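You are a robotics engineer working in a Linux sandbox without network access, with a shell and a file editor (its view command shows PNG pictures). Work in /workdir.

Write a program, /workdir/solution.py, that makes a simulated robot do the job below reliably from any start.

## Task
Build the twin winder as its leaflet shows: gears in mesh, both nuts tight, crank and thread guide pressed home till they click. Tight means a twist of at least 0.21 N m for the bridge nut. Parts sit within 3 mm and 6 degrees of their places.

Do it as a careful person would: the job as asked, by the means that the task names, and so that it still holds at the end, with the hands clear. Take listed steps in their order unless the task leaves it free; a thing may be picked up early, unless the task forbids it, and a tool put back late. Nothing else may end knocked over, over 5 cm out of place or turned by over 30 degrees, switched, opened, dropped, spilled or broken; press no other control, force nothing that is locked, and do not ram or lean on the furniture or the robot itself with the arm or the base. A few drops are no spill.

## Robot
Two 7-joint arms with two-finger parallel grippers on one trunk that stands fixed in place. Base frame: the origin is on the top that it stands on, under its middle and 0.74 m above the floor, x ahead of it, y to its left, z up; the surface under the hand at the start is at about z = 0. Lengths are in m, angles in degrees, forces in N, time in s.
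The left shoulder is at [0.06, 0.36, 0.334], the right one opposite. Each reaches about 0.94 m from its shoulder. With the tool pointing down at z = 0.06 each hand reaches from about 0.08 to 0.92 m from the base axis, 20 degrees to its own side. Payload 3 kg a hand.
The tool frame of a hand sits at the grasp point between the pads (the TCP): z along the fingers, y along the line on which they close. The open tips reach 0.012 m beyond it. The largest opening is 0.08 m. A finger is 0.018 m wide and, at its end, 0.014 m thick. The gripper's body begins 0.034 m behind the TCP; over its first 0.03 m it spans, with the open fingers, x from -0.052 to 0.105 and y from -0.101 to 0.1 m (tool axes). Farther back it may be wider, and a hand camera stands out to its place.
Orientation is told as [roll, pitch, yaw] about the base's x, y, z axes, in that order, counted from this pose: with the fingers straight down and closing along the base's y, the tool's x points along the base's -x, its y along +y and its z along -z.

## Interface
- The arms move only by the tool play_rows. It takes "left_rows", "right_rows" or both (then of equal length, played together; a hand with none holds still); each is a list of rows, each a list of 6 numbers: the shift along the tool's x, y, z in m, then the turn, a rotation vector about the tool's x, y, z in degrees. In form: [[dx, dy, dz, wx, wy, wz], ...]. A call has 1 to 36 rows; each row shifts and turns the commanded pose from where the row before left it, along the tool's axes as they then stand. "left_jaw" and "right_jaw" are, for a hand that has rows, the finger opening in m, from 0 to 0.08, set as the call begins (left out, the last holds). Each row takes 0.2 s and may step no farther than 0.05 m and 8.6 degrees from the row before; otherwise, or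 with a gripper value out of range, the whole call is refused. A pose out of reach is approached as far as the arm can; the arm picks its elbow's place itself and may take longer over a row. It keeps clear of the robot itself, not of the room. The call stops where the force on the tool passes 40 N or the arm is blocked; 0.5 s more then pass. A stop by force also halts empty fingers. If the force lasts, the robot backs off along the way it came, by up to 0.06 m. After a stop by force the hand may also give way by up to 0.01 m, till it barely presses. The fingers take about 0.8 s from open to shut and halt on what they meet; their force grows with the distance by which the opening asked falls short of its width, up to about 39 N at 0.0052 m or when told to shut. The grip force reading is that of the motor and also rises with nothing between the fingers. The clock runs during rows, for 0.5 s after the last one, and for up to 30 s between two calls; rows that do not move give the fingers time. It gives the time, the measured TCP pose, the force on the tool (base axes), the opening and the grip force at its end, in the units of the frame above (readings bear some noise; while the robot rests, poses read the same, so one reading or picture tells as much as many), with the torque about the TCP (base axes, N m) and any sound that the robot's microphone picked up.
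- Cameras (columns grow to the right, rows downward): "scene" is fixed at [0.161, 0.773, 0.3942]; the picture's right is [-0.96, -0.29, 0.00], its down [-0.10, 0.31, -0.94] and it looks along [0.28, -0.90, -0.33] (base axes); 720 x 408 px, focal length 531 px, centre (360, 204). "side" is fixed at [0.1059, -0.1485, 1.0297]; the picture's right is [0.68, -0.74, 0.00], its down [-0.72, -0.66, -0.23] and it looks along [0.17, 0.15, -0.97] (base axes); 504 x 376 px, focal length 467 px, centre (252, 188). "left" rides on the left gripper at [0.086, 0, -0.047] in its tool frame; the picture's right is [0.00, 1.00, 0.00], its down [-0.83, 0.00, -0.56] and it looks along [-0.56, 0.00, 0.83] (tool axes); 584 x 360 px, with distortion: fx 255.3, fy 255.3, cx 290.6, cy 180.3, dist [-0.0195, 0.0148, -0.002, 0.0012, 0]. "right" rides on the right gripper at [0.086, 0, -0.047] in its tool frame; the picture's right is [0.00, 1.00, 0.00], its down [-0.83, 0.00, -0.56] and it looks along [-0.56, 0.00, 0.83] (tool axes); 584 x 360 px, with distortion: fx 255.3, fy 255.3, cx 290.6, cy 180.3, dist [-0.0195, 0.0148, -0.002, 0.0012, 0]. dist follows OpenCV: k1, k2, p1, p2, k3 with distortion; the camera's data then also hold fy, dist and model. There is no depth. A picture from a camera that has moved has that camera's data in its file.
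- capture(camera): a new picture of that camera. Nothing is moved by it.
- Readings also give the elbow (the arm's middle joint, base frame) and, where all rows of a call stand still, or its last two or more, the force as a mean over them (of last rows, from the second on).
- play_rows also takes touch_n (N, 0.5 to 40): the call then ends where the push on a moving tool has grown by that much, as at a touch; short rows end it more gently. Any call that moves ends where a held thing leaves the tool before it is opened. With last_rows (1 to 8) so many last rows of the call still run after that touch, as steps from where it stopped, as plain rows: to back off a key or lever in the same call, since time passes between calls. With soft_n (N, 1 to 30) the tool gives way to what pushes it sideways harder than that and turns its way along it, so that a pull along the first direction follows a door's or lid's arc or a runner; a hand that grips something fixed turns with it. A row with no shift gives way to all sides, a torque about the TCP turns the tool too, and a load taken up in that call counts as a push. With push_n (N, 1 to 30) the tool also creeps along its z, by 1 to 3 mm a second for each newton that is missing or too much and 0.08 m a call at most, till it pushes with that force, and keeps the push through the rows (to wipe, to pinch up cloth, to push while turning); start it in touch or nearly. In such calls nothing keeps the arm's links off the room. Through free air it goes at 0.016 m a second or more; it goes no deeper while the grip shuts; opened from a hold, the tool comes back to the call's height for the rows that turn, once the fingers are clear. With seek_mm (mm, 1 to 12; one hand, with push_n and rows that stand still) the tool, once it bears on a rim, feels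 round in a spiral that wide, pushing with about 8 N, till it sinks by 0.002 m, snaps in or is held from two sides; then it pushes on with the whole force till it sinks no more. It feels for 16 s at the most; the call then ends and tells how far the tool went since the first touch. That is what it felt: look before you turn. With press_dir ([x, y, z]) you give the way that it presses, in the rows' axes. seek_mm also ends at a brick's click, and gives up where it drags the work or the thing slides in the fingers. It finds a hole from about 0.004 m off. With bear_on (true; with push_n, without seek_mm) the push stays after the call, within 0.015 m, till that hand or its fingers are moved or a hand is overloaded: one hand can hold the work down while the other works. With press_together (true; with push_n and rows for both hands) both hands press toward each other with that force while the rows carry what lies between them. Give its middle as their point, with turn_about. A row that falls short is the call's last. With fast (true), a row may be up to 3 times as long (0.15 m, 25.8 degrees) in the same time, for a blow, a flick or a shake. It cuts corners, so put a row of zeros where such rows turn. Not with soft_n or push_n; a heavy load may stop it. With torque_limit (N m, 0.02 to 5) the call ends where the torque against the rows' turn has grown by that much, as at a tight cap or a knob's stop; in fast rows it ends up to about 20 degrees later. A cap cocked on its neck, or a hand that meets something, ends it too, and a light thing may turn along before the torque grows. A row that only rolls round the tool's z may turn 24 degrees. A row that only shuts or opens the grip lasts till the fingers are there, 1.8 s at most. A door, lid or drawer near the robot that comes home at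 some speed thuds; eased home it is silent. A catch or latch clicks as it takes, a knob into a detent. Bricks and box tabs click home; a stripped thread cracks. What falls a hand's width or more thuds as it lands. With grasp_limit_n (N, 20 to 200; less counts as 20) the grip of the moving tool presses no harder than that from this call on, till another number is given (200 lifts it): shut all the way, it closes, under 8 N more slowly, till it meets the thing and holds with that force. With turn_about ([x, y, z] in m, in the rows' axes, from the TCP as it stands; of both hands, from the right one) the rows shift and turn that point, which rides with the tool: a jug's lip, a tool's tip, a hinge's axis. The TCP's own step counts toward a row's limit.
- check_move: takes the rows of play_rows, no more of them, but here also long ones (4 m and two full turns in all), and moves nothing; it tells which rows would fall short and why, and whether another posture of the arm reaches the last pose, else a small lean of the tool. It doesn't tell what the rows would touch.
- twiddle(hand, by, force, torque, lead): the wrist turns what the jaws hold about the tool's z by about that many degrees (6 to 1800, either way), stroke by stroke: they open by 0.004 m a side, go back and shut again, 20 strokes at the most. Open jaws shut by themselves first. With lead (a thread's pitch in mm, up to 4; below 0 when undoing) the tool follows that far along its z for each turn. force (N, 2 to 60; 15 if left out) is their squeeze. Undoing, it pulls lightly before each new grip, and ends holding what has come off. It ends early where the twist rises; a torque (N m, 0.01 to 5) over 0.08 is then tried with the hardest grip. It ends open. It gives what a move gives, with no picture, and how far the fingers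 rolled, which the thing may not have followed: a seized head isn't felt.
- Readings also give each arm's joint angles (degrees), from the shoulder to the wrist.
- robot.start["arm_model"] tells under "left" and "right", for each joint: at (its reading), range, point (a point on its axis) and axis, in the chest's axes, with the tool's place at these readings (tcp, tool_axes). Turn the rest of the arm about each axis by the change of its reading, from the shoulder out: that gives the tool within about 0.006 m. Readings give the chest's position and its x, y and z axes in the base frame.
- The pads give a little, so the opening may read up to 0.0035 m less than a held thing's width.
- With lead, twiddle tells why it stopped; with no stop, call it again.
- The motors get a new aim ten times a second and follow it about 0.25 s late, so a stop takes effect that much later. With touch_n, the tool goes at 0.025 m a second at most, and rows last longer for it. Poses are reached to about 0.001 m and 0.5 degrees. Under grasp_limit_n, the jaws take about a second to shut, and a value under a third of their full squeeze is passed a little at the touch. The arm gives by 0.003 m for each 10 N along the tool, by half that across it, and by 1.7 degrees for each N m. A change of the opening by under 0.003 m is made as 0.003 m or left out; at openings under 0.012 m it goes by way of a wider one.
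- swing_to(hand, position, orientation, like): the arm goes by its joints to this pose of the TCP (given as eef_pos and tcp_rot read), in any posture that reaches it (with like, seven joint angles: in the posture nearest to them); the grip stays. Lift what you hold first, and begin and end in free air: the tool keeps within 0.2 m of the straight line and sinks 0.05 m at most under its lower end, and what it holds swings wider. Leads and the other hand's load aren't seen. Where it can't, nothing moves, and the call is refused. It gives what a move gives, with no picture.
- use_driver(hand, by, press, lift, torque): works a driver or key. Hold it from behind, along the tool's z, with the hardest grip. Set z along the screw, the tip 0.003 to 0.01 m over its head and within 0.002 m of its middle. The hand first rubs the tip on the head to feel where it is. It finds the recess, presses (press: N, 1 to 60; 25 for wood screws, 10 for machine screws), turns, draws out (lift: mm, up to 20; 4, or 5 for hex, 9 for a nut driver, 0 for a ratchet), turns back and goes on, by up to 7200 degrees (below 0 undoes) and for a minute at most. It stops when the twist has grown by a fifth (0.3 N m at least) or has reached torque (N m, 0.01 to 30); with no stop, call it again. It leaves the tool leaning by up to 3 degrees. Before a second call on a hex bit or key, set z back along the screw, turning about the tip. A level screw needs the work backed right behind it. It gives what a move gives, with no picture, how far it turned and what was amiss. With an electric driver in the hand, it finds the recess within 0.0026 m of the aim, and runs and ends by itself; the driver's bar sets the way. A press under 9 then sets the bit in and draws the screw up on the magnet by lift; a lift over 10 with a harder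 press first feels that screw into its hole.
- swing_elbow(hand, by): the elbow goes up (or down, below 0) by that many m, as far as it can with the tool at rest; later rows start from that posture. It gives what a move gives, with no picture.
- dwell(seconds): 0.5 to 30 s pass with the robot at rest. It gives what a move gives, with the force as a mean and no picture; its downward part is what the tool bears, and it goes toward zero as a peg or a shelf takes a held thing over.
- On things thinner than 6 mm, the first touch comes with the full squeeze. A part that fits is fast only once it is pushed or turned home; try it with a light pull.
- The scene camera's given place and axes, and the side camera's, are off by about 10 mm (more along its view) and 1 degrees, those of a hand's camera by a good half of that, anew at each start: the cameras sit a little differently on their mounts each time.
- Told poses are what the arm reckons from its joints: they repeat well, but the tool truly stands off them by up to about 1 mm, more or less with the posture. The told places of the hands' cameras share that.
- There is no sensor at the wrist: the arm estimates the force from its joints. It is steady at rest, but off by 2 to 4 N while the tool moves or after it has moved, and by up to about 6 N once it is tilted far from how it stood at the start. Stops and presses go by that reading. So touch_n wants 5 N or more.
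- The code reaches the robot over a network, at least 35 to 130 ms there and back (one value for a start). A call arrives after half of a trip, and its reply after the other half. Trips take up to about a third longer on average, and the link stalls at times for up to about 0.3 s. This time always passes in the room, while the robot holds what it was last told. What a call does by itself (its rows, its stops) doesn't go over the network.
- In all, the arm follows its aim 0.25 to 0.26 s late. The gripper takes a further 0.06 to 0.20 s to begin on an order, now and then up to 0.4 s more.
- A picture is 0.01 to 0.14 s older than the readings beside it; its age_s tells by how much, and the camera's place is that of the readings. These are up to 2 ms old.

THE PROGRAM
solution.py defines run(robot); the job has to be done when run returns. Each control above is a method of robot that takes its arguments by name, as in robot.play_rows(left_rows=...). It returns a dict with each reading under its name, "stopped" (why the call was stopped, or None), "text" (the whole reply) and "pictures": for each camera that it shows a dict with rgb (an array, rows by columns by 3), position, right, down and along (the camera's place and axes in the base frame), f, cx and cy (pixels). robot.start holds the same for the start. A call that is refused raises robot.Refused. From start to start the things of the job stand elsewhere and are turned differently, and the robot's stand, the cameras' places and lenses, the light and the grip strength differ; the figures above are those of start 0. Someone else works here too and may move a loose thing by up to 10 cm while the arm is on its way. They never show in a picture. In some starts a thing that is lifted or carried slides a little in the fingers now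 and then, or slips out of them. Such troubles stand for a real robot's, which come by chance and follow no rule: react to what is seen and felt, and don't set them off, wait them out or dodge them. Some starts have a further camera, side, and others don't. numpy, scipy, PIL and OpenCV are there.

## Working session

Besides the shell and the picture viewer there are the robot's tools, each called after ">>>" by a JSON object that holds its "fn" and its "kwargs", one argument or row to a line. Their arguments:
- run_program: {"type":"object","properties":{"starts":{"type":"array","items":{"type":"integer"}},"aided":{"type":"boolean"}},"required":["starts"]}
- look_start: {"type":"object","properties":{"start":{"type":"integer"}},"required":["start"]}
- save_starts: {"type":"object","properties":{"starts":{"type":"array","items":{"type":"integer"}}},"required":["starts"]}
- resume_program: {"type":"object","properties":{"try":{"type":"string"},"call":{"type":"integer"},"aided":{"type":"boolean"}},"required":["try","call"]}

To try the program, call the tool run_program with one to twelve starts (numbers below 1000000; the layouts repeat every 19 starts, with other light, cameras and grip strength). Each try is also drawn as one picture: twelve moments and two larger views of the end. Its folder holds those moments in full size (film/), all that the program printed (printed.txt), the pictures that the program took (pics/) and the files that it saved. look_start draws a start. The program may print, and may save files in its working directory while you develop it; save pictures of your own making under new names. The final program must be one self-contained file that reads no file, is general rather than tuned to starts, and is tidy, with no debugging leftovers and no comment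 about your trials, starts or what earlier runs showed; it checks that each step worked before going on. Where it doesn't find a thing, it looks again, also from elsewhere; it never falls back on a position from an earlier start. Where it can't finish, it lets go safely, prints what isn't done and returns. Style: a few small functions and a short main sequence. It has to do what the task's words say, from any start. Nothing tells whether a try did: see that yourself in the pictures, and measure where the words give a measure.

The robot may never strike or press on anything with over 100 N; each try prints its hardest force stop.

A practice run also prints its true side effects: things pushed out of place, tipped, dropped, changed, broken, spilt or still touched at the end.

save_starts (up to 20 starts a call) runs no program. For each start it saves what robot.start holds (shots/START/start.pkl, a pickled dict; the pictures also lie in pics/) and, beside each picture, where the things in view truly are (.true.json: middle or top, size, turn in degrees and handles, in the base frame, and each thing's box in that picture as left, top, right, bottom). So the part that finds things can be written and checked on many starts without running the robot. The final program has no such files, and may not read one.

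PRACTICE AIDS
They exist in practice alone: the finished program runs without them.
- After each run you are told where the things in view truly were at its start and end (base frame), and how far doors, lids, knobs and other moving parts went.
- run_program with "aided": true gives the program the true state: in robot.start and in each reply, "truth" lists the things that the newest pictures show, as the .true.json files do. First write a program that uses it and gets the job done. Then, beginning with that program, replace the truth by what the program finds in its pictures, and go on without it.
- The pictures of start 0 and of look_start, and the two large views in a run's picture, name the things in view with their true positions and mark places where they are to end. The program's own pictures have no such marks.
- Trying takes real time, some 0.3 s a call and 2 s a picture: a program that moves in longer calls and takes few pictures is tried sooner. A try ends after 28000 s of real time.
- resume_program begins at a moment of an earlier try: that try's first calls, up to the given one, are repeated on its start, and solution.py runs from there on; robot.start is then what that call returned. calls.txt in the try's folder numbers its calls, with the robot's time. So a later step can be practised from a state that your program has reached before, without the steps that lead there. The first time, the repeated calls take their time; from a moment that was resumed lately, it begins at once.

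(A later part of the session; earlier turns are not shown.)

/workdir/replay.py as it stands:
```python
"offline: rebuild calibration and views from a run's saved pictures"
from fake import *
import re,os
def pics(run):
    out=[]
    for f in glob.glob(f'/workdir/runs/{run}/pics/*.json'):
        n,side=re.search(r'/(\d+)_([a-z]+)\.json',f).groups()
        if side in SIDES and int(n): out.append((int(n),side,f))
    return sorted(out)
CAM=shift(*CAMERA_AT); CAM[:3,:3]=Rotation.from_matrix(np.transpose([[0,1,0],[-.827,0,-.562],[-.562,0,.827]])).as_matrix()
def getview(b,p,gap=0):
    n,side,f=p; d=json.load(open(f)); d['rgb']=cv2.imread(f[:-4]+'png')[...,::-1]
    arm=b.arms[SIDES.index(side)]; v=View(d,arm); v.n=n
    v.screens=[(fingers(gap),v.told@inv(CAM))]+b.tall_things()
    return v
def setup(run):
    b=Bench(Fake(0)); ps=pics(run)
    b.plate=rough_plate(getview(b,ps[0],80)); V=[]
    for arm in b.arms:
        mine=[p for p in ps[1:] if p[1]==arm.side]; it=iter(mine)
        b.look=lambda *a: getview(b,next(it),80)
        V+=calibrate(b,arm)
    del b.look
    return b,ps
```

```bash
cd /workdir; cat dv.py harness.py s_res.py mkstate.py sheet.py; ls runs/071_start159/film; cat runs/071_start159/pics/004_left.json
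```

```text
import glob,pickle,time,json,sys
exec(''.join(open(f).read() for f in sorted(glob.glob('/workdir/src/*.py'))))
from dev0 import loadpics,sheet,rect,proj
np.set_printoptions(precision=2,suppress=True,linewidth=170)
def overlay(view,items,centre=None,half=45,k=5,screens=()):
    if centre is None: x0=y0=0; im=view.rgb
    else:
        c=view.project(np.array([centre],float))[0]; x0,y0=int(c[0])-half,int(c[1])-half
        im=cv2.warpAffine(view.rgb,np.float32([[1,0,-x0],[0,1,-y0]]),(2*half,2*half))
    im=cv2.resize(im,None,fx=k,fy=k,interpolation=cv2.INTER_CUBIC)
    for shape,pose in items:
        for u,v in outline_in(view,shape,pose,screens)[1]:
            cv2.circle(im,(int(round((u-x0+.5)*k-.5)),int(round((v-y0+.5)*k-.5))),1 if k>1 else 0,(0,255,255),-1)
    return im
def edgescore(shape,views,pose):
    s=[]
    for v in views:
        _,px,n,_=outline_in(v,shape,pose)
        if len(px):
            g=norm(sample(v.log,(px+.6*n)[None])-sample(v.log,(px-.6*n)[None]),axis=-1)[0]; s.append(np.sqrt(g))
    return np.concatenate(s).mean()
_logf=None
def log(*a):
    global _logf
    import os
    if '/runs/' in os.getcwd():
        if _logf is None or _logf.name!=os.getcwd()+'/log.txt': _logf=open(os.getcwd()+'/log.txt','a')
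        print(*a,file=_logf,flush=True)
    else: print(*a)
def P(T): return np.r_[T[:3,3],rotvec(T)].round(2)
def shot(b,v,items,screens=()):
    cv2.imwrite(f'm{b.robot.n}.jpg',overlay(v,items,k=2,screens=screens)[...,::-1],[cv2.IMWRITE_JPEG_QUALITY,92])
def keep(arm,v):
    pickle.dump(dict(jpg=cv2.imencode('.png',v.rgb)[1],lens=v.lens,pose=v.pose,tool=arm.tool,in_hand=arm.in_hand,kind=arm.load.kind,gap=arm.gap,side=arm.side),open(f'sl_{arm.robot.n}.pkl','wb'))
"dev only: logging robot proxy, checkpoints, survey cache"
from dv import *
import os,re
T0=time.time()
def short(t):
    for a,b in ((r'; the commanded pose[^|]*',''),(r'stops so far[^|]*',''),(r'the force on the tool changed by as much as was asked','touch'),(r'stopped in row (\d+) \((left|right) hand\)',r'STOP \1'),(r'the (left|right) tool went since the first touch','went')): t=re.sub(a,b,t)
    return t
class Proxy:
    def __init__(s,r): s._r=r; s.start=r.start; s.Refused=r.Refused; s.n=0; s.quiet=False
    def __getattr__(s,k):
        f=getattr(s._r,k)
        def g(**a):
            s.n+=1
            try: r=f(**a)
            except s.Refused as e: log(f'    #{s.n} {k} REFUSED',e); s.n-=1; raise
            if k=='capture': log(f'    #{s.n} capture',a['camera']); return r
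            h=a.get('hand') or ('left' if 'left_rows' in a else 'right')
            o={x:(round(y,4) if isinstance(y,float) else y) for x,y in a.items() if x not in('hand','position','orientation','like','press_dir',h+'_rows')}
            extra=short(' | '.join(l for l in r['text'].split('\n') if not re.match(r'(time|left_|right_|chest |(left|right) joints allow)',l)))
            log(f"    #{s.n} t{r['time']} w{time.time()-T0:.0f} {k[:5]} {h[0]}",o or '',np.multiply(r[h+'_eef_pos'],1000),'F',r[h+'_force'],'gap',round(r[h+'_finger_gap']*1000,1),extra[:400],*([r[h+'_joint angles'][6]] if k=='twiddle' else []))
            if k=='swing_to' and abs(np.subtract(r[h+'_joint angles'],a['like'])).max()>15: log('    posture differs',np.round(a['like']),r[h+'_joint angles'])
            return r
        return g
def startno(): return int(re.search(r'start(\d+)',os.getcwd()).group(1))
def state(b):
    return dict(model=b.robot.start['arm_model'],plate=b.plate,n=b.robot.n,
      parts=[{k:v for k,v in vars(p).items() if k not in('shape','tried','place')} for p in b.parts],
      arms=[{k:(b.parts.index(v) if k=='load' and v else v) for k,v in vars(a).items() if k not in('robot','other','chain','reply')} for a in b.arms])
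def restore(b,s,full=True):
    b.plate=s['plate']
    for p,d in zip(b.parts,s['parts']): vars(p).update(d); p.shape=SHAPES[p.kind]; p.fit=FITS[p.kind]
    for a,d in zip(b.arms,s['arms']):
        if full:
            vars(a).update(d); a.load=None if d['load'] is None else b.parts[d['load']]
        else: a.mount_error,a.palette,a.told_error=d['mount_error'],d['palette'],d['told_error']; a.read(a.reply)
def checkpoint(b,name=''):
    pickle.dump(state(b),open(f'ck_{b.robot.n}.pkl','wb')); log('== CHECKPOINT',b.robot.n,name)
import dv; dv.checkpoint=checkpoint
def begin(robot,resume=None):
    r=Proxy(robot)
    if resume:
        s=pickle.load(open(f'/workdir/runs/{resume[0]}/ck_{resume[1]}.pkl','rb'))
        base=pickle.load(open('/workdir/cache/start%d.pkl'%startno(),'rb'))
        r.start={**base,**{k:v for k,v in robot.start.items()}}; r.n=s['n']; b=Bench(r); restore(b,s); return b
    os.makedirs('/workdir/cache',exist_ok=True)
    pickle.dump({k:v for k,v in robot.start.items() if k!='pictures'},open('/workdir/cache/start%d.pkl'%startno(),'wb'))
    b=Bench(r); f='/workdir/cache/survey%d.pkl'%startno()
    if os.path.exists(f): restore(b,pickle.load(open(f,'rb')),False)
    else:
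        V=survey(b); pickle.dump(state(b),open(f,'wb'))
        pickle.dump({a.side:(a.mount_error,b.plate,[dict(rgb=x.rgb,lens=x.lens,told=a.told_error@x.told,screens=[p for s,p in x.screens if s is not LEAFLET]) for x in V if x.palette is a.palette]) for a in b.arms},open('survey.pkl','wb'))
        for a in b.arms: log('mount',P(a.mount_error),a.told_error[:3,3])
        log('plate',P(b.plate))
    for p in b.parts: log('part',p.kind,None if p.pose is None else P(p.pose),round(getattr(p,'score',0),2))
    return b
import sys
sys.path.insert(0,'/workdir')
from harness import *
def run(robot):
    n=startno()
    r=Proxy(robot); base=pickle.load(open(f'/workdir/shots/{n}/start.pkl','rb'))
    r.start={**base,**{k:v for k,v in robot.start.items() if k!='pictures'}}
    b=Bench(r); restore(b,pickle.load(open(f'/workdir/cache/state{n}.pkl','rb')),False)
    if n==149:
        for p in b.parts[:9]: p.fitted=True; p.pose=b.plate@p.place
        b.parts[8].fitted=False
        for p in b.parts[8:]: install(b,p)
    if n==147:
        p=b.parts[0]; p.fitted=True; p.pose=b.plate@p.place
        b.parts[1].lose(shift(431,48,17))
        with contextlib.suppress(Setback):
            for p in b.parts[1:3]: install(b,p)
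    recover(b)
    for a in b.arms: b.park(a)
"offline: the survey of a finished try, as a dev cache"
from replay import *
import harness,dv
dv.log=lambda *a:None
run,last=sys.argv[1],int(sys.argv[2]); n=int(run.split('start')[1])
b,ps=setup(run); V=[getview(b,p,80) for p in ps[1:] if p[0]<=last]
bar=b.parts[10]; sl=b.plate@shift(125,0,19); bar.pose=settle(bar.shape,sl,closest_views(V,sl[:3,3],6),[])[1]
recognise(b,V); b.robot.n=0
for p in b.parts: print(p.kind,None if p.pose is None else P(p.pose))
pickle.dump(harness.state(b),open(f'cache/state{n}.pkl','wb'))
import sys,glob,cv2,numpy as np
run=sys.argv[1]; T=[]
for n in sys.argv[2:]:
    f=glob.glob(f'/workdir/runs/{run}/pics/{int(n):03d}_*.png')[0]
    im=cv2.resize(cv2.imread(f),(584,360)); cv2.putText(im,f.split('/')[-1],(5,22),0,0.7,(0,255,255),2); T.append(im)
while len(T)%3: T.append(T[0]*0)
cv2.imwrite('/tmp/sheet.png',np.vstack([np.hstack(T[i:i+3]) for i in range(0,len(T),3)]))
00_0s.png
01_38s.png
02_81s.png
03_161s.png
04_231s.png
05_321s.png
06_450s.png
07_643s.png
08_933s.png
09_1151s.png
10_1346s.png
11_1566s.png
{"position": [0.2014, 0.2177, 0.3731], "right": [0.8655, 0.5009, 0.0025], "down": [0.4125, -0.7156, 0.5638], "along": [0.2843, -0.4869, -0.8259], "f": 255.3, "cx": 290.6, "cy": 180.3, "fy": 255.3, "dist": [-0.0195, 0.0148, -0.002, 0.0012, 0], "model": "radial", "age_s": 0.036}
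```

```bash
cd /workdir && cat > endsheet.py <<'E'
import sys,glob,cv2,numpy as np,json,re
run=sys.argv[1]; T=[]
for d in sorted(glob.glob(f'/workdir/runs/{run}_start*')):
    f=sorted(glob.glob(d+'/film/*.png'))[-1]; im=cv2.imread(f)
    hsv=cv2.cvtColor(im,cv2.COLOR_BGR2HSV); m=((hsv[...,0]>92)&(hsv[...,0]<112)&(hsv[...,1]>90)).astype(np.uint8); m[:im.shape[0]//2-20]=0
    n,l,st,c=cv2.connectedComponentsWithStats(cv2.dilate(m,np.ones((9,9)))); k=1+st[1:,4].argmax(); x,y=map(int,c[k])
    crop=cv2.warpAffine(im,np.float32([[1,0,-x+70],[0,1,-y+65]]),(140,100)); crop=cv2.resize(crop,None,fx=3.4,fy=3.4,interpolation=cv2.INTER_CUBIC)
    cv2.putText(crop,d.split('start')[-1],(5,22),0,0.7,(0,255,255),2); T.append(crop)
while len(T)%4: T.append(T[0]*0)
cv2.imwrite('/tmp/ends.png',np.vstack([np.hstack(T[i:i+4]) for i in range(0,len(T),4)]))
E
python endsheet.py 071
```

```text
(no output)
```

View /tmp/ends.png

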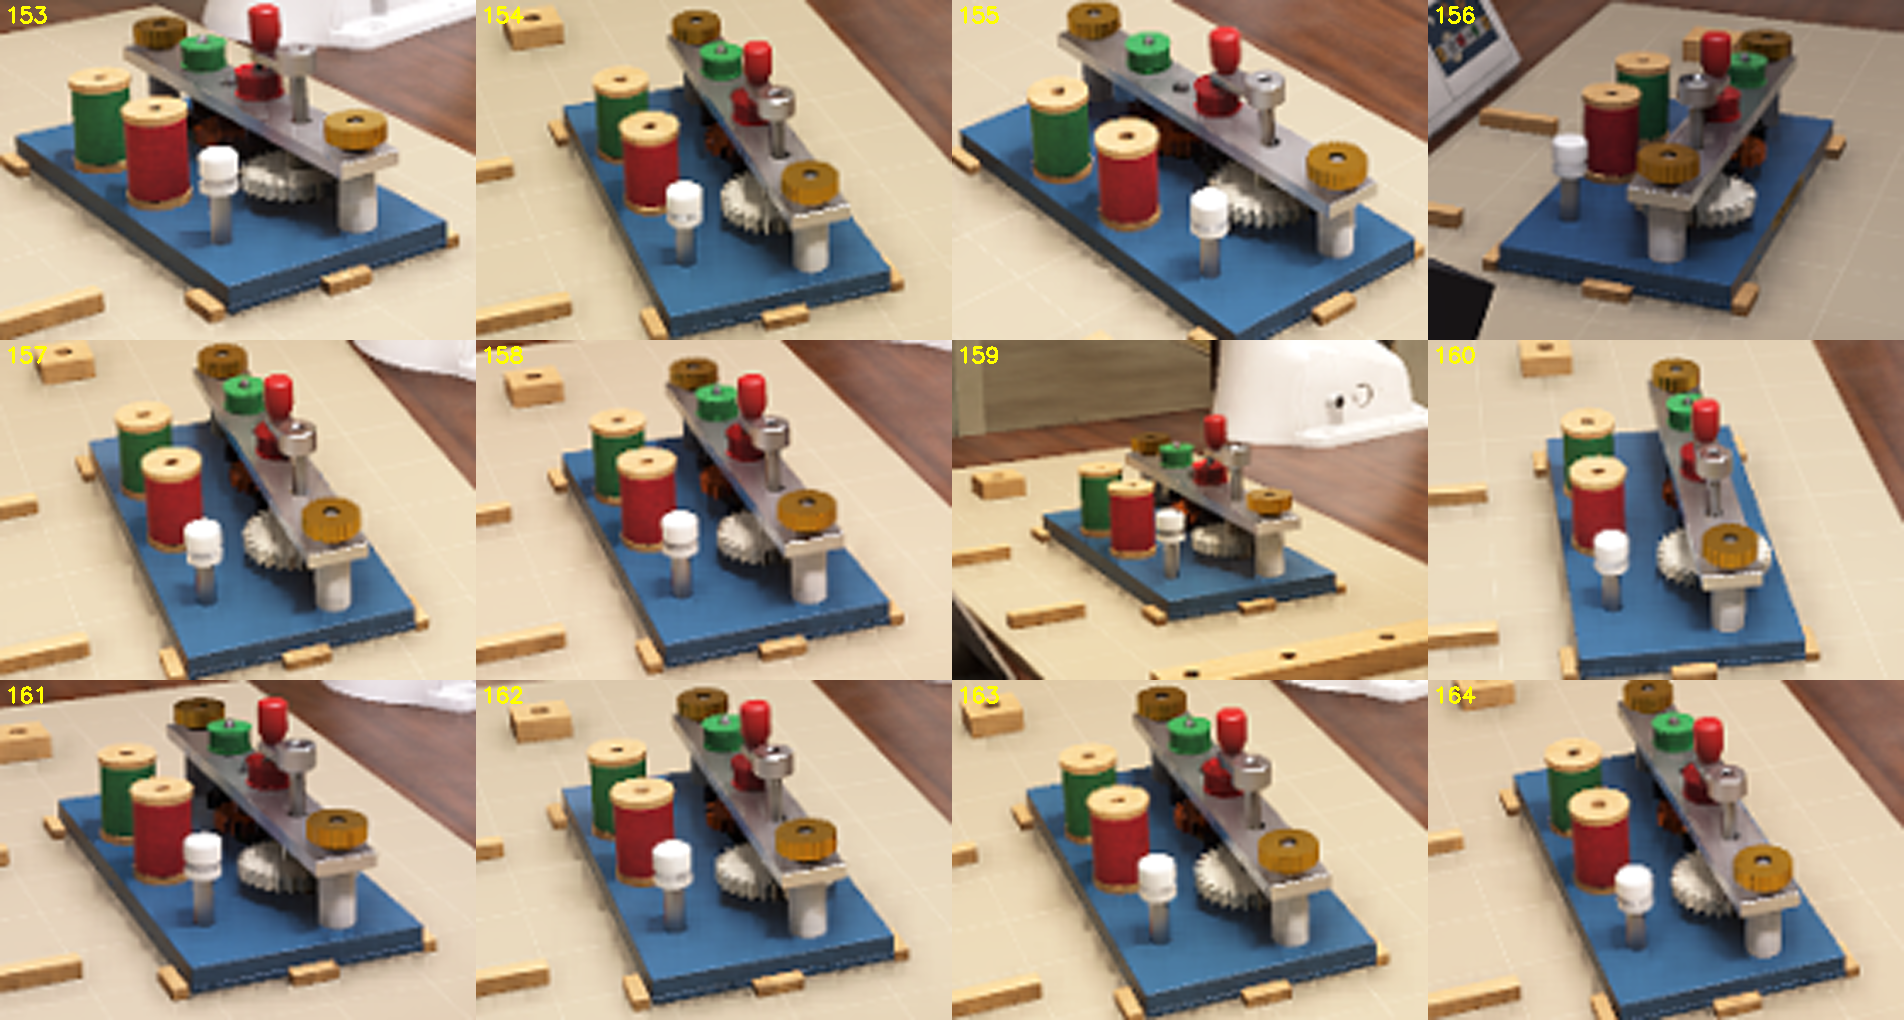

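```bash
cd /workdir && grep -h -i -E "force on the tool passed|passed 40|backed off|overload|peak" runs/0[4-7]*/log.txt | cut -c1-330 | tail -30; echo; grep -l -i -E "backed|passed" runs/*/log.txt | tail -20; grep -h -o -E "STOP [0-9]+:? [^|]{0,60}" runs/05*/log.txt | sed -E 's/[0-9.]+/N/g' | sort | uniq -c | sort -rn | head
```

```text
    #95 t191.4 w479 play_ r {'touch_n': 19} [317.8 -70.   45.1] F [0.8, -0.2, 0.3] gap 0.0 | STOP 13: the force on the tool passed its limit at 65 N (the readings are from after the stop)
    #488 t1316.1 w2575 play_ l {'touch_n': 31} [329.1   4.   81.5] F [-0.3, 0.4, 1.0] gap 4.4 heard: snap | | STOP 21: the force on the tool passed its limit at 55 N (the readings are from after the stop)
    #194 t377.8 w788 play_ r {'touch_n': 6} [268.2 -16.7  39.3] F [-0.1, -1.4, 0.9] gap 14.7 | STOP 8: the force on the tool passed its limit at 40 N (the readings are from after the stop)
    #383 t885.6 w1676 twidd l {'by': 480, 'force': 40, 'lead': 1.25, 'torque': 0.26} [267.8  32.2  85.4] F [0.3, 3.1, 3.3] gap 28.2 | stopped: the force on the tool passed its limit at 45 N (the readings are from after the stop)| fingers rolled: 156.0 | strokes: 2 -188.4
    #521 t1379.8 w2908 play_ l {'touch_n': 12} [ 378.  -170.1   84.6] F [-2.2, 0.0, 0.9] gap 12.6 | STOP 15: the force on the tool passed its limit at 40 N (the readings are from after the stop)
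    #483 t1233.4 w2604 play_ l {'touch_n': 31} [328.    4.1  81.8] F [0.4, 0.9, 0.7] gap 0.0 heard: snap | | STOP 19: the force on the tool passed its limit at 49 N (the readings are from after the stop)
    #304 t730.5 w1444 twidd l {'by': 480, 'force': 40, 'lead': 1.25, 'torque': 0.26} [266.8  30.   86.5] F [-0.4, -0.3, 0.3] gap 28.2 | stopped: the force on the tool passed its limit at 55 N (the readings are from after the stop)| fingers rolled: 0.0 | strokes: 0 -76.9
    #536 t1401.6 w2666 play_ l  [268.2 -20.2  92.9] F [0.3, 1.1, 0.8] gap 12.9 | STOP 2: the force on the tool passed its limit at 40 N (the readings are from after the stop)
    #92 t192.6 w417 play_ r {'touch_n': 12} [318.1 -70.4  45.2] F [-0.1, 0.1, 0.8] gap 0.0 | STOP 12: the force on the tool passed its limit at 40 N (the readings are from after the stop)
    #115 t243.3 w306 play_ r {'touch_n': 12} [318.4 -40.9  45.3] F [-3.3, -1.5, 0.7] gap 0.3 | STOP 13: the force on the tool passed its limit at 40 N (the readings are from after the stop)
    #123 t253.9 w604 play_ l {'touch_n': 9} [248.5 100.5  36.1] F [-0.2, 0.4, -0.1] gap 30.1 | STOP 8: the force on the tool passed its limit at 40 N (the readings are from after the stop)
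    #500 t1305.4 w2718 play_ r {'touch_n': 31} [328.3 105.5  81.6] F [-1.0, -3.0, 3.0] gap 0.0 heard: snap | | STOP 17: the force on the tool passed its limit at 40 N (the readings are from after the stop)
    #194 t682.9 w653 play_ l {'touch_n': 9} [391.9 189.6  37.8] F [0.1, -0.5, -0.3] gap 24.7 | STOP 7: the force on the tool passed its limit at 40 N (the readings are from after the stop)

runs/026_start28/log.txt
runs/026_start33/log.txt
runs/026_start37/log.txt
runs/034_start39/log.txt
runs/034_start40/log.txt
runs/034_start46/log.txt
runs/034_start47/log.txt
runs/034_start49/log.txt
runs/044_start67/log.txt
runs/044_start68/log.txt
runs/048_start73/log.txt
runs/048_start75/log.txt
runs/048_start77/log.txt
runs/050_start92/log.txt
runs/050_start93/log.txt
runs/050_start98/log.txt
runs/052_start105/log.txt
runs/053_start119/log.txt
runs/053_start146/log.txt
runs/066_start147/log.txt
    972 STOP N: touch
     12 STOP N: the held thing left the tool
      5 STOP N: the force on the tool passed its limit at N N (the readings
```

```bash
cd /workdir && python - <<'E'
for s in (164,159):
    L=[l.split() for l in open(f'runs/071_start{s}/calls.txt')]
    t0=0; o=[]
    for l in L[:230]:
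        t=float(l[1]); o.append(f"{l[0]}{l[3][0]}{t-t0:.1f}"); t0=t
    print(s,' '.join(o[50:]))
E
```

```text
164 51s2.9 52c0.2 53s1.8 54c0.1 55s2.0 56c0.2 57s6.1 58c0.2 59s1.9 60c0.1 61s2.0 62c0.2 63s1.9 64c0.1 65s1.9 66c0.1 67s3.0 68c0.1 69s7.7 70c0.1 71s2.2 72c0.1 73s1.6 74c0.1 75s33.4 76c0.2 77p2.6 78c0.2 79p2.5 80p1.6 81p2.3 82s2.0 83p3.1 84c0.1 85p1.5 86p2.3 87p1.5 88p2.3 89s1.0 90p2.8 91p3.7 92p2.1 93s3.3 94c0.1 95p2.6 96c0.2 97p2.3 98p1.8 99p2.2 100s2.6 101p3.1 102c0.1 103p1.3 104p1.6 105p1.2 106c0.1 107p1.5 108p2.5 109p1.5 110p2.3 111s1.3 112p2.8 113p3.7 114p2.1 115s3.0 116c0.1 117p2.6 118c0.2 119p1.8 120s2.8 121c0.1 122s2.4 123c0.1 124s2.3 125c0.1 126s2.4 127c0.1 128s6.9 129c0.2 130s1.4 131c0.1 132s6.1 133c0.1 134p2.6 135c0.2 136p1.4 137p2.4 138p1.6 139p2.3 140s2.1 141p3.1 142c0.2 143p1.4 144p1.4 145p1.3 146c0.1 147p1.4 148p1.7 149p1.2 150c0.2 151p1.3 152p2.3 153p1.2 154p2.3 155s1.3 156p2.8 157p3.6 158p2.0 159s3.9 160s2.5 161c0.1 162p2.7 163c0.1 164p2.3 165p1.6 166p1.2 167p1.6 168s0.9 169s1.8 170c0.1 171s2.1 172c0.1 173s3.8 174s1.5 175s2.4 176c0.1 177s1.9 178s1.4 179c0.1 180s1.0 181c0.1 182s5.9 183c0.1 184s2.5 185s1.5 186c0.1 187p2.6 188c0.2 189p2.5 190p1.4 191p2.2 192s3.6 193p3.0 194c0.1 195p1.4 196p2.5 197p1.0 198p2.2 199s1.3 200p2.8 201p3.2 202p2.1 203s3.6 204c0.1 205p2.5 206c0.1 207p2.6 208p1.5 209p2.0 210s3.3 211p2.8 212c0.1 213p1.4 214p2.6 215p1.5 216p2.0 217c0.2 218s3.5 219s4.5 220c0.2 221p2.4 222c0.1 223p2.4 224p1.6 225p2.1 226s2.4 227p2.6 228c0.1 229p1.4 230p2.8
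159 51c0.1 52s1.9 53c0.0 54s1.9 55c0.1 56s6.0 57c0.1 58s1.8 59c0.1 60s2.0 61c0.0 62s1.9 63c0.1 64s1.8 65c0.0 66s2.9 67c0.0 68s7.7 69c0.1 70s1.8 71c0.0 72s1.6 73c0.1 74s35.0 75c0.1 76p2.6 77c0.1 78p2.4 79p1.4 80p2.2 81s1.8 82p3.0 83c0.1 84p1.3 85p2.4 86p1.0 87p2.2 88s1.1 89p2.8 90p3.5 91p1.9 92s3.5 93c0.1 94p2.6 95c0.0 96p2.5 97p1.8 98p2.1 99s2.5 100p3.0 101c0.1 102p1.2 103p2.3 104p5.4 105p2.0 106p2.2 107s1.2 108p2.8 109p2.9 110p2.0 111s3.0 112c0.0 113p2.6 114c0.1 115p2.4 116p1.6 117p2.2 118s2.0 119p2.9 120c0.1 121p1.3 122p2.4 123p1.5 124p2.2 125s1.2 126p2.8 127p3.5 128p1.9 129s4.5 130c0.1 131p2.5 132c0.1 133p2.4 134p1.6 135p2.2 136s3.8 137p3.0 138c0.0 139p1.3 140p2.5 141p1.4 142p2.2 143s1.0 144p2.8 145p3.5 146p1.9 147s3.7 148s3.1 149s2.7 150c0.0 151p2.4 152c0.0 153p2.4 154p1.5 155p2.0 156s2.3 157p2.6 158c0.1 159p1.3 160p2.7 161p1.0 162p2.0 163c0.0 164s2.7 165c0.1 166p2.4 167c0.1 168p1.6 169s5.2 170c0.0 171s1.6 172c0.0 173s3.6 174c0.1 175s1.8 176c0.1 177s1.5 178c0.0 179s6.5 180c0.1 181s11.3 182c0.1 183p2.6 184c0.0 185p2.3 186p1.4 187p2.2 188c0.0 189s2.7 190s2.0 191s2.1 192s2.0 193c0.0 194c0.1 195p1.4 196c0.1 197p2.7 198p1.4 199p1.0 200p1.3 201s2.2 202s2.8 203s2.0 204s1.9 205p2.6 206c0.1 207p1.3 208p2.8 209p2.7 210p1.4 211p2.0 212c0.1 213s5.0 214s2.3 215c0.1 216p2.4 217c0.0 218p2.6 219p1.6 220p2.0 221s2.7 222p2.6 223c0.0 224p1.4 225p2.3 226p1.0 227p1.3 228p0.9 229p1.4 230p1.2
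```

```bash
cd /workdir && cat > s_peek.py <<'E'
def run(robot):
    print(robot.start["stopped"]); print("\n".join(l for l in robot.start["text"].split("\n") if not l.startswith(("chest","left_joint","right_joint","left_elbow","right_elbow")))[:1500])
E
cp s_peek.py solution.py; python - <<'E'
for s in (164,159):
    L=[l.split() for l in open(f'/workdir/runs/071_start{s}/calls.txt')]
    t0=0; o=[]
    for l in L:
        t=float(l[1]); o.append(f"{l[0]}{l[3][0]}{t-t0:.1f}"); t0=t
    print(s,' '.join(o[230:]))
E
```

```text
164 231p1.0 232p2.0 233c0.2 234s4.0 235c0.1 236p2.5 237c0.1 238p2.7 239p1.5 240p2.0 241s4.0 242p2.7 243c0.1 244p1.4 245p2.8 246p1.5 247p2.1 248c0.1 249s3.5 250s5.8 251c0.2 252p2.0 253c0.1 254p2.5 255p1.4 256p1.9 257s2.4 258p2.4 259c0.1 260p1.6 261p2.8 262p1.6 263p1.8 264c0.2 265s4.3 266s3.7 267s2.6 268s3.1 269s2.2 270s2.8 271c0.1 272p3.4 273c0.2 274p2.5 275p1.4 276p2.3 277s4.2 278p2.0 279c0.1 280p1.6 281p5.6 282p1.6 283p2.0 284s3.0 285p2.4 286p3.8 287p1.8 288c0.1 289s3.2 290c0.1 291p2.4 292c0.2 293p2.5 294p1.4 295p2.1 296s1.6 297p2.0 298c0.1 299p1.4 300p5.4 301p3.9 302p3.8 303p1.9 304p2.0 305s1.4 306p2.4 307p3.8 308p1.8 309c0.1 310s3.5 311c0.1 312p2.7 313c0.1 314p2.4 315p1.6 316p2.3 317s1.5 318p1.8 319c0.1 320p1.4 321p4.9 322p1.6 323p1.8 324c0.1 325s2.8 326c0.1 327p2.8 328c0.2 329p2.4 330p1.5 331p2.2 332s2.4 333p2.2 334c0.1 335p1.4 336p1.9 337p1.5 338p1.7 339s1.0 340p2.1 341p1.6 342t30.5 343p1.3 344t30.2 345p1.4 346t38.9 347p1.4 348t38.9 349p1.4 350t12.6 351p2.2 352p1.5 353p1.6 354p6.2 355p1.9 356p1.7 357s2.5 358p1.9 359p4.3 360p1.7 361s3.3 362c0.1 363p2.9 364c0.1 365p2.5 366p1.6 367p2.3 368s3.5 369p2.2 370c0.1 371p1.3 372p2.1 373p1.3 374p1.7 375s1.1 376p2.1 377p1.6 378t31.5 379p1.3 380t31.2 381p1.4 382t39.8 383p1.4 384t40.2 385p1.4 386t27.9 387p2.3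 388p1.4 389p6.6 390p1.5 391p1.6 392s4.0 393p1.8 394p4.7 395p1.6 396s4.3 397c0.1 398p2.9 399c0.1 400p2.5 401p1.7 402p2.2 403c0.1 404s2.3 405s1.9 406s2.9 407s2.9 408c0.1 409c0.2 410p1.5 411c0.1 412p2.5 413p1.5 414p1.5 415p1.5 416s2.9 417s2.9 418s1.9 419s1.9 420p2.6 421c0.1 422p1.3 423p2.2 424p1.0 425p1.9 426s0.9 427p2.3 428p5.1 429p1.6 430s4.7 431c0.1 432p3.1 433c0.1 434p2.3 435p1.4 436p2.2 437c0.2 438s3.5 439s2.9 440s2.9 441c0.2 442c0.1 443p1.4 444c0.2 445p2.5 446p1.4 447p1.5 448p1.5 449s2.8 450s2.1 451s3.3 452s3.2 453p2.0 454c0.2 455p1.3 456p3.3 457p3.8 458p3.8 459p3.9 460p1.4 461p1.8 462s1.1 463p2.0 464p4.0 465p1.6 466c0.1 467s4.3 468s5.6 469c0.1 470p2.3 471c0.1 472p2.5 473p1.4 474p2.1 475s2.7 476p2.1 477c0.1 478p1.3 479p4.9 480p1.6 481p1.8 482s3.7 483p2.1 484p3.9 485p1.6 486c0.1 487s1.4 488s2.5 489c0.2 490p2.8 491c0.2 492p2.2 493p1.5 494p2.3 495s3.0 496p2.1 497c0.1 498p1.4 499p2.7 500p1.0 501p1.6 502s1.0 503p2.0 504p4.0 505p1.6 506c0.1 507s2.6 508s5.4 509c0.1 510p3.1 511c0.1 512p2.5 513p1.4 514p2.4 515s5.4 516p2.2 517c0.1 518p1.3 519p3.2 520p1.0 521p1.7 522s0.9 523p2.1 524p3.8 525p1.6 526c0.1 527s4.8 528s3.3 529s3.0 530s2.1 531c0.1 532p2.9 533c0.1 534p2.5 535p1.6 536p2.3 537c0.1 538s5.1 539s3.1 540s3.0 541c0.1 542c0.2 543p1.4 544c0.1 545p2.3 546p1.5 547p1.0 548p1.4 549s2.2 550s2.2 551s5.0 552p1.9 553c0.1 554p1.3 555p2.6 556p1.5 557p1.5 558s3.0 559p1.7 560p4.8 561p1.4 562s2.7 563s2.7
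159 231p1.9 232p1.0 233p2.0 234c0.0 235s3.7 236s2.0 237c0.1 238p2.2 239c0.0 240p2.6 241p1.5 242p2.0 243s3.7 244p2.4 245c0.1 246p1.3 247p3.0 248p1.6 249p1.8 250c0.1 251s3.7 252s2.9 253s2.3 254s2.8 255s2.1 256s2.8 257c0.1 258p3.1 259c0.1 260p2.4 261p1.6 262p2.0 263s2.0 264p2.0 265c0.1 266p1.2 267p2.9 268p3.7 269p3.8 270p3.8 271p1.4 272p2.0 273s1.2 274p2.4 275p3.0 276p1.7 277c0.2 278s4.0 279s2.6 280c0.1 281p3.0 282c0.1 283p2.4 284p1.6 285p2.1 286s3.1 287s3.1 288s2.9 289p2.6 290p3.7 291p1.2 292p2.2 293s4.6 294c0.0 295s1.5 296c0.1 297s4.0 298c0.0 299s1.5 300c0.1 301s1.2 302c0.1 303s6.0 304c0.0 305s35.1 306c0.1 307p3.0 308c0.0 309p2.3 310s5.3 311c0.1 312p2.7 313c0.1 314p2.4 315p1.6 316p2.2 317c0.1 318s2.9 319s2.8 320s3.3 321c0.0 322c0.1 323p1.4 324c0.0 325p2.5 326p1.4 327p1.5 328p1.4 329s2.2 330s2.7 331s3.9 332p2.0 333c0.1 334p1.3 335p4.9 336p3.8 337p3.8 338p1.9 339p1.9 340s5.2 341p2.4 342p3.6 343p1.7 344c0.1 345s2.8 346c0.0 347p2.6 348c0.1 349p2.3 350p1.6 351p2.2 352s1.5 353p1.8 354c0.0 355p1.3 356p5.0 357p1.0 358p1.7 359c0.1 360s2.8 361c0.0 362p3.6 363c0.1 364p2.4 365p1.4 366p2.1 367s2.6 368p2.9 369c0.1 370p1.4 371p1.7 372p1.0 373p1.6 374s0.9 375p2.0 376p1.5 377t31.4 378p1.3 379t39.5 380p1.3 381t39.6 382p0.8 383t30.8 384p1.2 385t35.8 386p2.2 387p1.4 388p6.6 389p1.5 390p1.6 391s1.9 392p1.7 393p4.3 394p1.6 395s3.6 396s2.7 397s2.8 398s2.5 399c0.1 400p2.8 401c0.0 402p2.5 403p1.3 404p2.2 405s1.6 406p2.1 407c0.1 408p1.3 409p1.7 410p1.0 411p1.5 412s1.0 413p2.0 414p1.5 415t30.6 416p1.3 417t39.7 418p1.4 419t30.5 420p1.3 421t38.6 422p1.3 423t26.4 424p2.2 425p1.5 426p6.6 427p1.4 428p1.5 429s3.3 430p1.8 431p4.4 432p1.5 433s3.3 434c0.0 435p2.8 436c0.1 437p2.4 438p1.6 439p2.2 440c0.0 441s3.3 442s2.2 443s2.5 444c0.1 445c0.1 446p1.4 447c0.0 448p2.3 449p1.3 450p1.0 451p1.4 452s2.9 453s2.1 454s1.6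 455s1.6 456p2.6 457c0.2 458p1.2 459p1.4 460p1.1 461c0.1 462p1.2 463p1.8 464p1.1 465c0.1 466p1.2 467p2.5 468p1.0 469p1.8 470s1.0 471p2.2 472p4.9 473p1.5 474s3.6 475s2.7 476s3.3 477s2.6 478s3.3 479c0.1 480p2.4 481c0.0 482p3.2 483p1.6 484p2.0 485s2.8 486p2.0 487c0.0 488p1.1 489p4.8 490p1.5 491p1.7 492s1.2 493p2.2 494p3.5 495p1.6 496c0.1 497s1.4 498s2.8 499c0.1 500p2.4 501c0.1 502p2.5 503p1.4 504p1.9 505s3.0 506p2.0 507c0.1 508p1.0 509p4.8 510p1.0 511p1.8 512s0.9 513p2.2 514p3.6 515p1.5 516c0.1 517s2.4 518c0.1 519p2.7 520c0.1 521p2.4 522p1.6 523p2.2 524s1.9 525p2.2 526c0.1 527p1.2 528p3.2 529p0.9 530p1.6 531s0.9 532p2.0 533p3.5 534p1.6 535c0.1 536s2.8 537s4.2 538c0.0 539p3.0 540c0.1 541p2.2 542p1.5 543p2.4 544s4.1 545p2.2 546c0.0 547p1.5 548p3.1 549p0.9 550p1.6 551s1.1 552p2.0 553p3.6 554p1.6 555c0.1 556s3.8 557c0.1 558p2.8 559c0.1 560p2.2 561p1.6 562p2.2 563c0.0 564s3.0 565s2.4 566s3.4 567s2.8 568c0.0 569c0.1 570p2.1 571c0.1 572p1.4 573p0.8 574s2.8 575s2.6 576s1.8 577s1.7 578p2.4 579p4.0 580p1.0 581p2.1 582s1.2 583c0.0 584s2.3 585c0.1 586s2.2 587c0.1 588s1.6 589s1.2 590c0.1 591s3.7 592s3.5 593c0.1 594s1.4 595c0.0 596s11.3 597c0.1 598p2.8 599c0.1 600p2.4 601p1.4 602p1.3 603p1.6 604s3.2 605c0.0 606s2.3 607c0.0 608s2.3 609c0.1 610s2.2 611c0.1 612s4.0 613s3.7 614c0.0 615s1.4 616c0.0 617s8.5 618c0.1 619p2.8 620c0.0 621p2.3 622p1.5 623p2.2 624c0.1 625s2.9 626s3.1 627s3.2 628c0.1 629c0.1 630p1.3 631c0.1 632p2.7 633p1.5 634p1.0 635p1.4 636s2.6 637s2.8 638p5.5 639p1.8 640c0.0 641p1.3 642p2.2 643p2.8 644p1.5 645p1.4 646s1.6 647p1.6 648p5.4 649p1.3 650s2.6 651s3.1
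```

>>> {"fn": "resume_program", "kwargs": {
  "try": "071_start164",
  "call": 201
}}

```text
start 164: the program ran to its end; ended at 369 s after 0 calls; force stops 0; side effects: none; picture: runs/072_start164/film.png
truly, at the start (base frame, m): brass bush middle [0.229, 0.293, 0.018], turned 7.0 degrees; brass bush middle [0.296, 0.189, 0.018], turned -73.0 degrees; brass bush middle [0.424, 0.185, 0.018], turned -113.0 degrees; brass bush middle [0.477, 0.187, 0.018], turned -151.0 degrees; big gear middle [0.292, 0.279, 0.049], turned 16.0 degrees; spindle gear middle [0.387, 0.313, 0.042], turned -75.0 degrees; idler gear middle [0.195, 0.14, 0.034], turned -39.0 degrees; spindle gear middle [0.442, 0.308, 0.042], turned 118.0 degrees; bridge bar middle [0.465, -0.02, 0.023], turned -90.0 degrees; spacer tube middle [0.176, -0.246, 0.016], turned 178.0 degrees; red thread bobbin middle [0.295, -0.25, 0.016], turned -90.0 degrees; red thread reel middle [0.29, -0.423, 0.015], turned -176.0 degrees; spacer tube middle [0.345, -0.228, 0.025], turned 117.0 degrees; green thread bobbin middle [0.138, -0.138, 0.007], turned 0.0 degrees; green thread reel middle [0.289, -0.332, 0.033], turned -53.0 degrees; bridge nut middle [0.36, -0.185, 0.016], turned -90.0 degrees
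truly, at the end (base frame, m): brass bush middle [0.318, 0.032, 0.024], turned -130.0 degrees; brass bush middle [0.318, -0.07, 0.024], turned -43.0 degrees; brass bush middle [0.318, -0.01, 0.024], turned -153.0 degrees; brass bush middle [0.318, -0.039, 0.024], turned -151.0 degrees; big gear middle [0.292, 0.279, 0.049], turned 16.0 degrees; spindle gear middle [0.387, 0.313, 0.042], turned -75.0 degrees; idler gear middle [0.195, 0.14, 0.034], turned -39.0 degrees; spindle gear middle [0.442, 0.308, 0.042], turned 118.0 degrees; bridge bar middle [0.465, -0.02, 0.023], turned -90.0 degrees; spacer tube middle [0.176, -0.246, 0.016], turned 178.0 degrees; red thread bobbin middle [0.295, -0.25, 0.016], turned -90.0 degrees; red thread reel middle [0.29, -0.423, 0.015], turned -176.0 degrees; spacer tube middle [0.345, -0.228, 0.025], turned 117.0 degrees; green thread bobbin middle [0.138, -0.138, 0.007], turned 0.0 degrees; green thread reel middle [0.289, -0.332, 0.033], turned -53.0 degrees; bridge nut middle [0.36, -0.185, 0.016], turned -90.0 degrees
stopped in row 13 (right hand): the force on the tool changed by as much as was asked; the commanded pose now lies on the row's line, as far along as the tool got
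time: 369.3
left_eef_pos: [-0.3461, 0.5234, 0.231]
left_tcp_rot: [0.2, 5.2, 157.8]
left_force: [-0.8, -0.2, 0.7]
left_wrist_torque: [-0.04, -0.07, 0.03]
left_finger_gap: 0.0799
left_gripper_force: 0.0
right_eef_pos: [0.3183, 0.0318, 0.0455]
right_tcp_rot: [0.0, 0.0, 45.2]
right_force: [-0.2, 0.8, 2.6]
right_wrist_torque: [-0.1, -0.15, 0.09]
right_finger_gap: 0.0
right_gripper_force: 30.7
right joints allow a turn about the tool's z of: [150.0, -270.0]
stopped in row 13 (right hand): the force on the tool changed by as much as was asked; the commanded pose now lies on the row's line, as far along as the tool got
```

>>> {"fn": "resume_program", "kwargs": {
  "try": "071_start159",
  "call": 109
}}

```text
start 159: the program ran to its end; ended at 212 s after 0 calls; force stops 0; side effects: tw bush3 is still touched; picture: runs/073_start159/film.png
truly, at the start (base frame, m): brass bush middle [0.197, 0.108, 0.018], turned 95.0 degrees; brass bush middle [0.29, 0.195, 0.018], turned -90.0 degrees; brass bush middle [0.424, 0.122, 0.018], turned 170.0 degrees; brass bush middle [0.398, 0.247, 0.018], turned 91.0 degrees; big gear middle [0.144, 0.228, 0.04], turned -2.0 degrees; spindle gear middle [0.227, 0.323, 0.042], turned 161.0 degrees; idler gear middle [0.392, 0.329, 0.034], turned 80.0 degrees; spindle gear middle [0.45, 0.35, 0.042], turned -154.0 degrees; bridge bar middle [0.465, 0.03, 0.023], turned -90.0 degrees; spacer tube middle [0.166, -0.241, 0.009], turned 87.0 degrees; red thread bobbin middle [0.295, -0.2, 0.016], turned -90.0 degrees; red thread reel middle [0.271, -0.311, 0.033], turned 71.0 degrees; spacer tube middle [0.28, -0.162, 0.025], turned -80.0 degrees; green thread bobbin middle [0.124, -0.088, 0.007], turned -85.0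 degrees; green thread reel middle [0.32, -0.265, 0.033], turned -90.0 degrees; bridge nut middle [0.36, -0.135, 0.016], turned -90.0 degrees
truly, at the end (base frame, m): brass bush middle [0.318, -0.02, 0.024], turned 126.0 degrees; brass bush middle [0.29, 0.195, 0.018], turned -90.0 degrees; brass bush middle [0.424, 0.122, 0.018], turned 170.0 degrees; brass bush middle [0.319, 0.01, 0.025], turned 74.0 degrees; big gear middle [0.144, 0.228, 0.04], turned -2.0 degrees; spindle gear middle [0.227, 0.323, 0.042], turned 161.0 degrees; idler gear middle [0.392, 0.329, 0.034], turned 80.0 degrees; spindle gear middle [0.45, 0.35, 0.042], turned -154.0 degrees; bridge bar middle [0.465, 0.03, 0.023], turned -90.0 degrees; spacer tube middle [0.166, -0.241, 0.009], turned 87.0 degrees; red thread bobbin middle [0.295, -0.2, 0.016], turned -90.0 degrees; red thread reel middle [0.271, -0.311, 0.033], turned 71.0 degrees; spacer tube middle [0.28, -0.162, 0.025], turned -80.0 degrees; green thread bobbin middle [0.124, -0.088, 0.007], turned -85.0 degrees; green thread reel middle [0.32, -0.265, 0.033], turned -90.0 degrees; bridge nut middle [0.36, -0.135, 0.016], turned -90.0 degrees
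stopped in row 12 (right hand): the force on the tool changed by as much as was asked; the commanded pose now lies on the row's line, as far along as the tool got
time: 211.8
left_eef_pos: [0.2092, 0.7706, 0.2312]
left_tcp_rot: [0.1, 4.9, 70.1]
left_force: [0.0, -0.2, -1.1]
left_wrist_torque: [0.08, -0.03, 0.09]
left_finger_gap: 0.0801
left_gripper_force: 0.0
right_eef_pos: [0.3186, 0.0111, 0.0467]
right_tcp_rot: [0.2, 0.0, 45.1]
right_force: [1.2, 0.9, -1.2]
right_wrist_torque: [-0.01, 0.22, 0.05]
right_finger_gap: 0.0
right_gripper_force: 25.7
right joints allow a turn about the tool's z of: [150.0, -260.0]
stopped in row 12 (right hand): the force on the tool changed by as much as was asked; the commanded pose now lies on the row's line, as far along as the tool got
```

>>> {"fn": "resume_program", "kwargs": {
  "try": "071_start159",
  "call": 275
}}

```text
start 159: the program ran to its end; ended at 520 s after 0 calls; force stops 0; side effects: tw spacer1 is still touched; picture: runs/074_start159/film.png
truly, at the start (base frame, m): brass bush middle [0.197, 0.108, 0.018], turned 95.0 degrees; brass bush middle [0.29, 0.195, 0.018], turned -90.0 degrees; brass bush middle [0.424, 0.122, 0.018], turned 170.0 degrees; brass bush middle [0.398, 0.247, 0.018], turned 91.0 degrees; big gear middle [0.144, 0.228, 0.04], turned -2.0 degrees; spindle gear middle [0.227, 0.323, 0.042], turned 161.0 degrees; idler gear middle [0.392, 0.329, 0.034], turned 80.0 degrees; spindle gear middle [0.45, 0.35, 0.042], turned -154.0 degrees; bridge bar middle [0.465, 0.03, 0.023], turned -90.0 degrees; spacer tube middle [0.166, -0.241, 0.009], turned 87.0 degrees; red thread bobbin middle [0.295, -0.2, 0.016], turned -90.0 degrees; red thread reel middle [0.271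, -0.311, 0.033], turned 71.0 degrees; spacer tube middle [0.28, -0.162, 0.025], turned -80.0 degrees; green thread bobbin middle [0.124, -0.088, 0.007], turned -85.0 degrees; green thread reel middle [0.32, -0.265, 0.033], turned -90.0 degrees; bridge nut middle [0.36, -0.135, 0.016], turned -90.0 degrees
truly, at the end (base frame, m): brass bush middle [0.29, 0.196, 0.018], turned -83.0 degrees; brass bush middle [0.318, 0.082, 0.024], turned 45.0 degrees; big gear middle [0.319, 0.086, 0.06], turned 95.0 degrees; spindle gear middle [0.317, 0.045, 0.048], turned 67.0 degrees; idler gear middle [0.319, 0.011, 0.045], turned -156.0 degrees; spindle gear middle [0.319, -0.02, 0.052], turned -155.0 degrees; bridge bar middle [0.465, 0.03, 0.023], turned -90.0 degrees; spacer tube middle [0.166, -0.241, 0.009], turned 87.0 degrees; red thread bobbin middle [0.295, -0.2, 0.016], turned -90.0 degrees; red thread reel middle [0.271, -0.311, 0.033], turned 71.0 degrees; spacer tube middle [0.318, 0.13, 0.041], turned -65.0 degrees; green thread bobbin middle [0.124, -0.088, 0.007], turned -85.0 degrees; green thread reel middle [0.32, -0.265, 0.033], turned -90.0 degrees; bridge nut middle [0.36, -0.135, 0.016], turned -90.0 degrees; bridge nut middle [0.444, -0.135, 0.016], turned 150.0 degrees; crank middle [0.398, -0.346, 0.01], turned 31.0 degrees
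stopped in row 13 (left hand): the force on the tool changed by as much as was asked; the commanded pose now lies on the row's line, as far along as the tool got
time: 520.0
left_eef_pos: [0.3175, 0.1294, 0.0694]
left_tcp_rot: [0.1, 0.0, -59.8]
left_force: [-0.3, -0.5, -0.9]
left_wrist_torque: [0.02, -0.13, 0.04]
left_finger_gap: 0.0129
left_gripper_force: 0.0
right_eef_pos: [0.2098, -0.7709, 0.2313]
right_tcp_rot: [0.1, 5.1, -70.1]
right_force: [0.6, 2.0, -1.6]
right_wrist_torque: [-0.17, 0.14, 0.04]
right_finger_gap: 0.0148
right_gripper_force: 0.0
left joints allow a turn about the tool's z of: [240.0, -180.0]
stopped in row 13 (left hand): the force on the tool changed by as much as was asked; the commanded pose now lies on the row's line, as far along as the tool got
```

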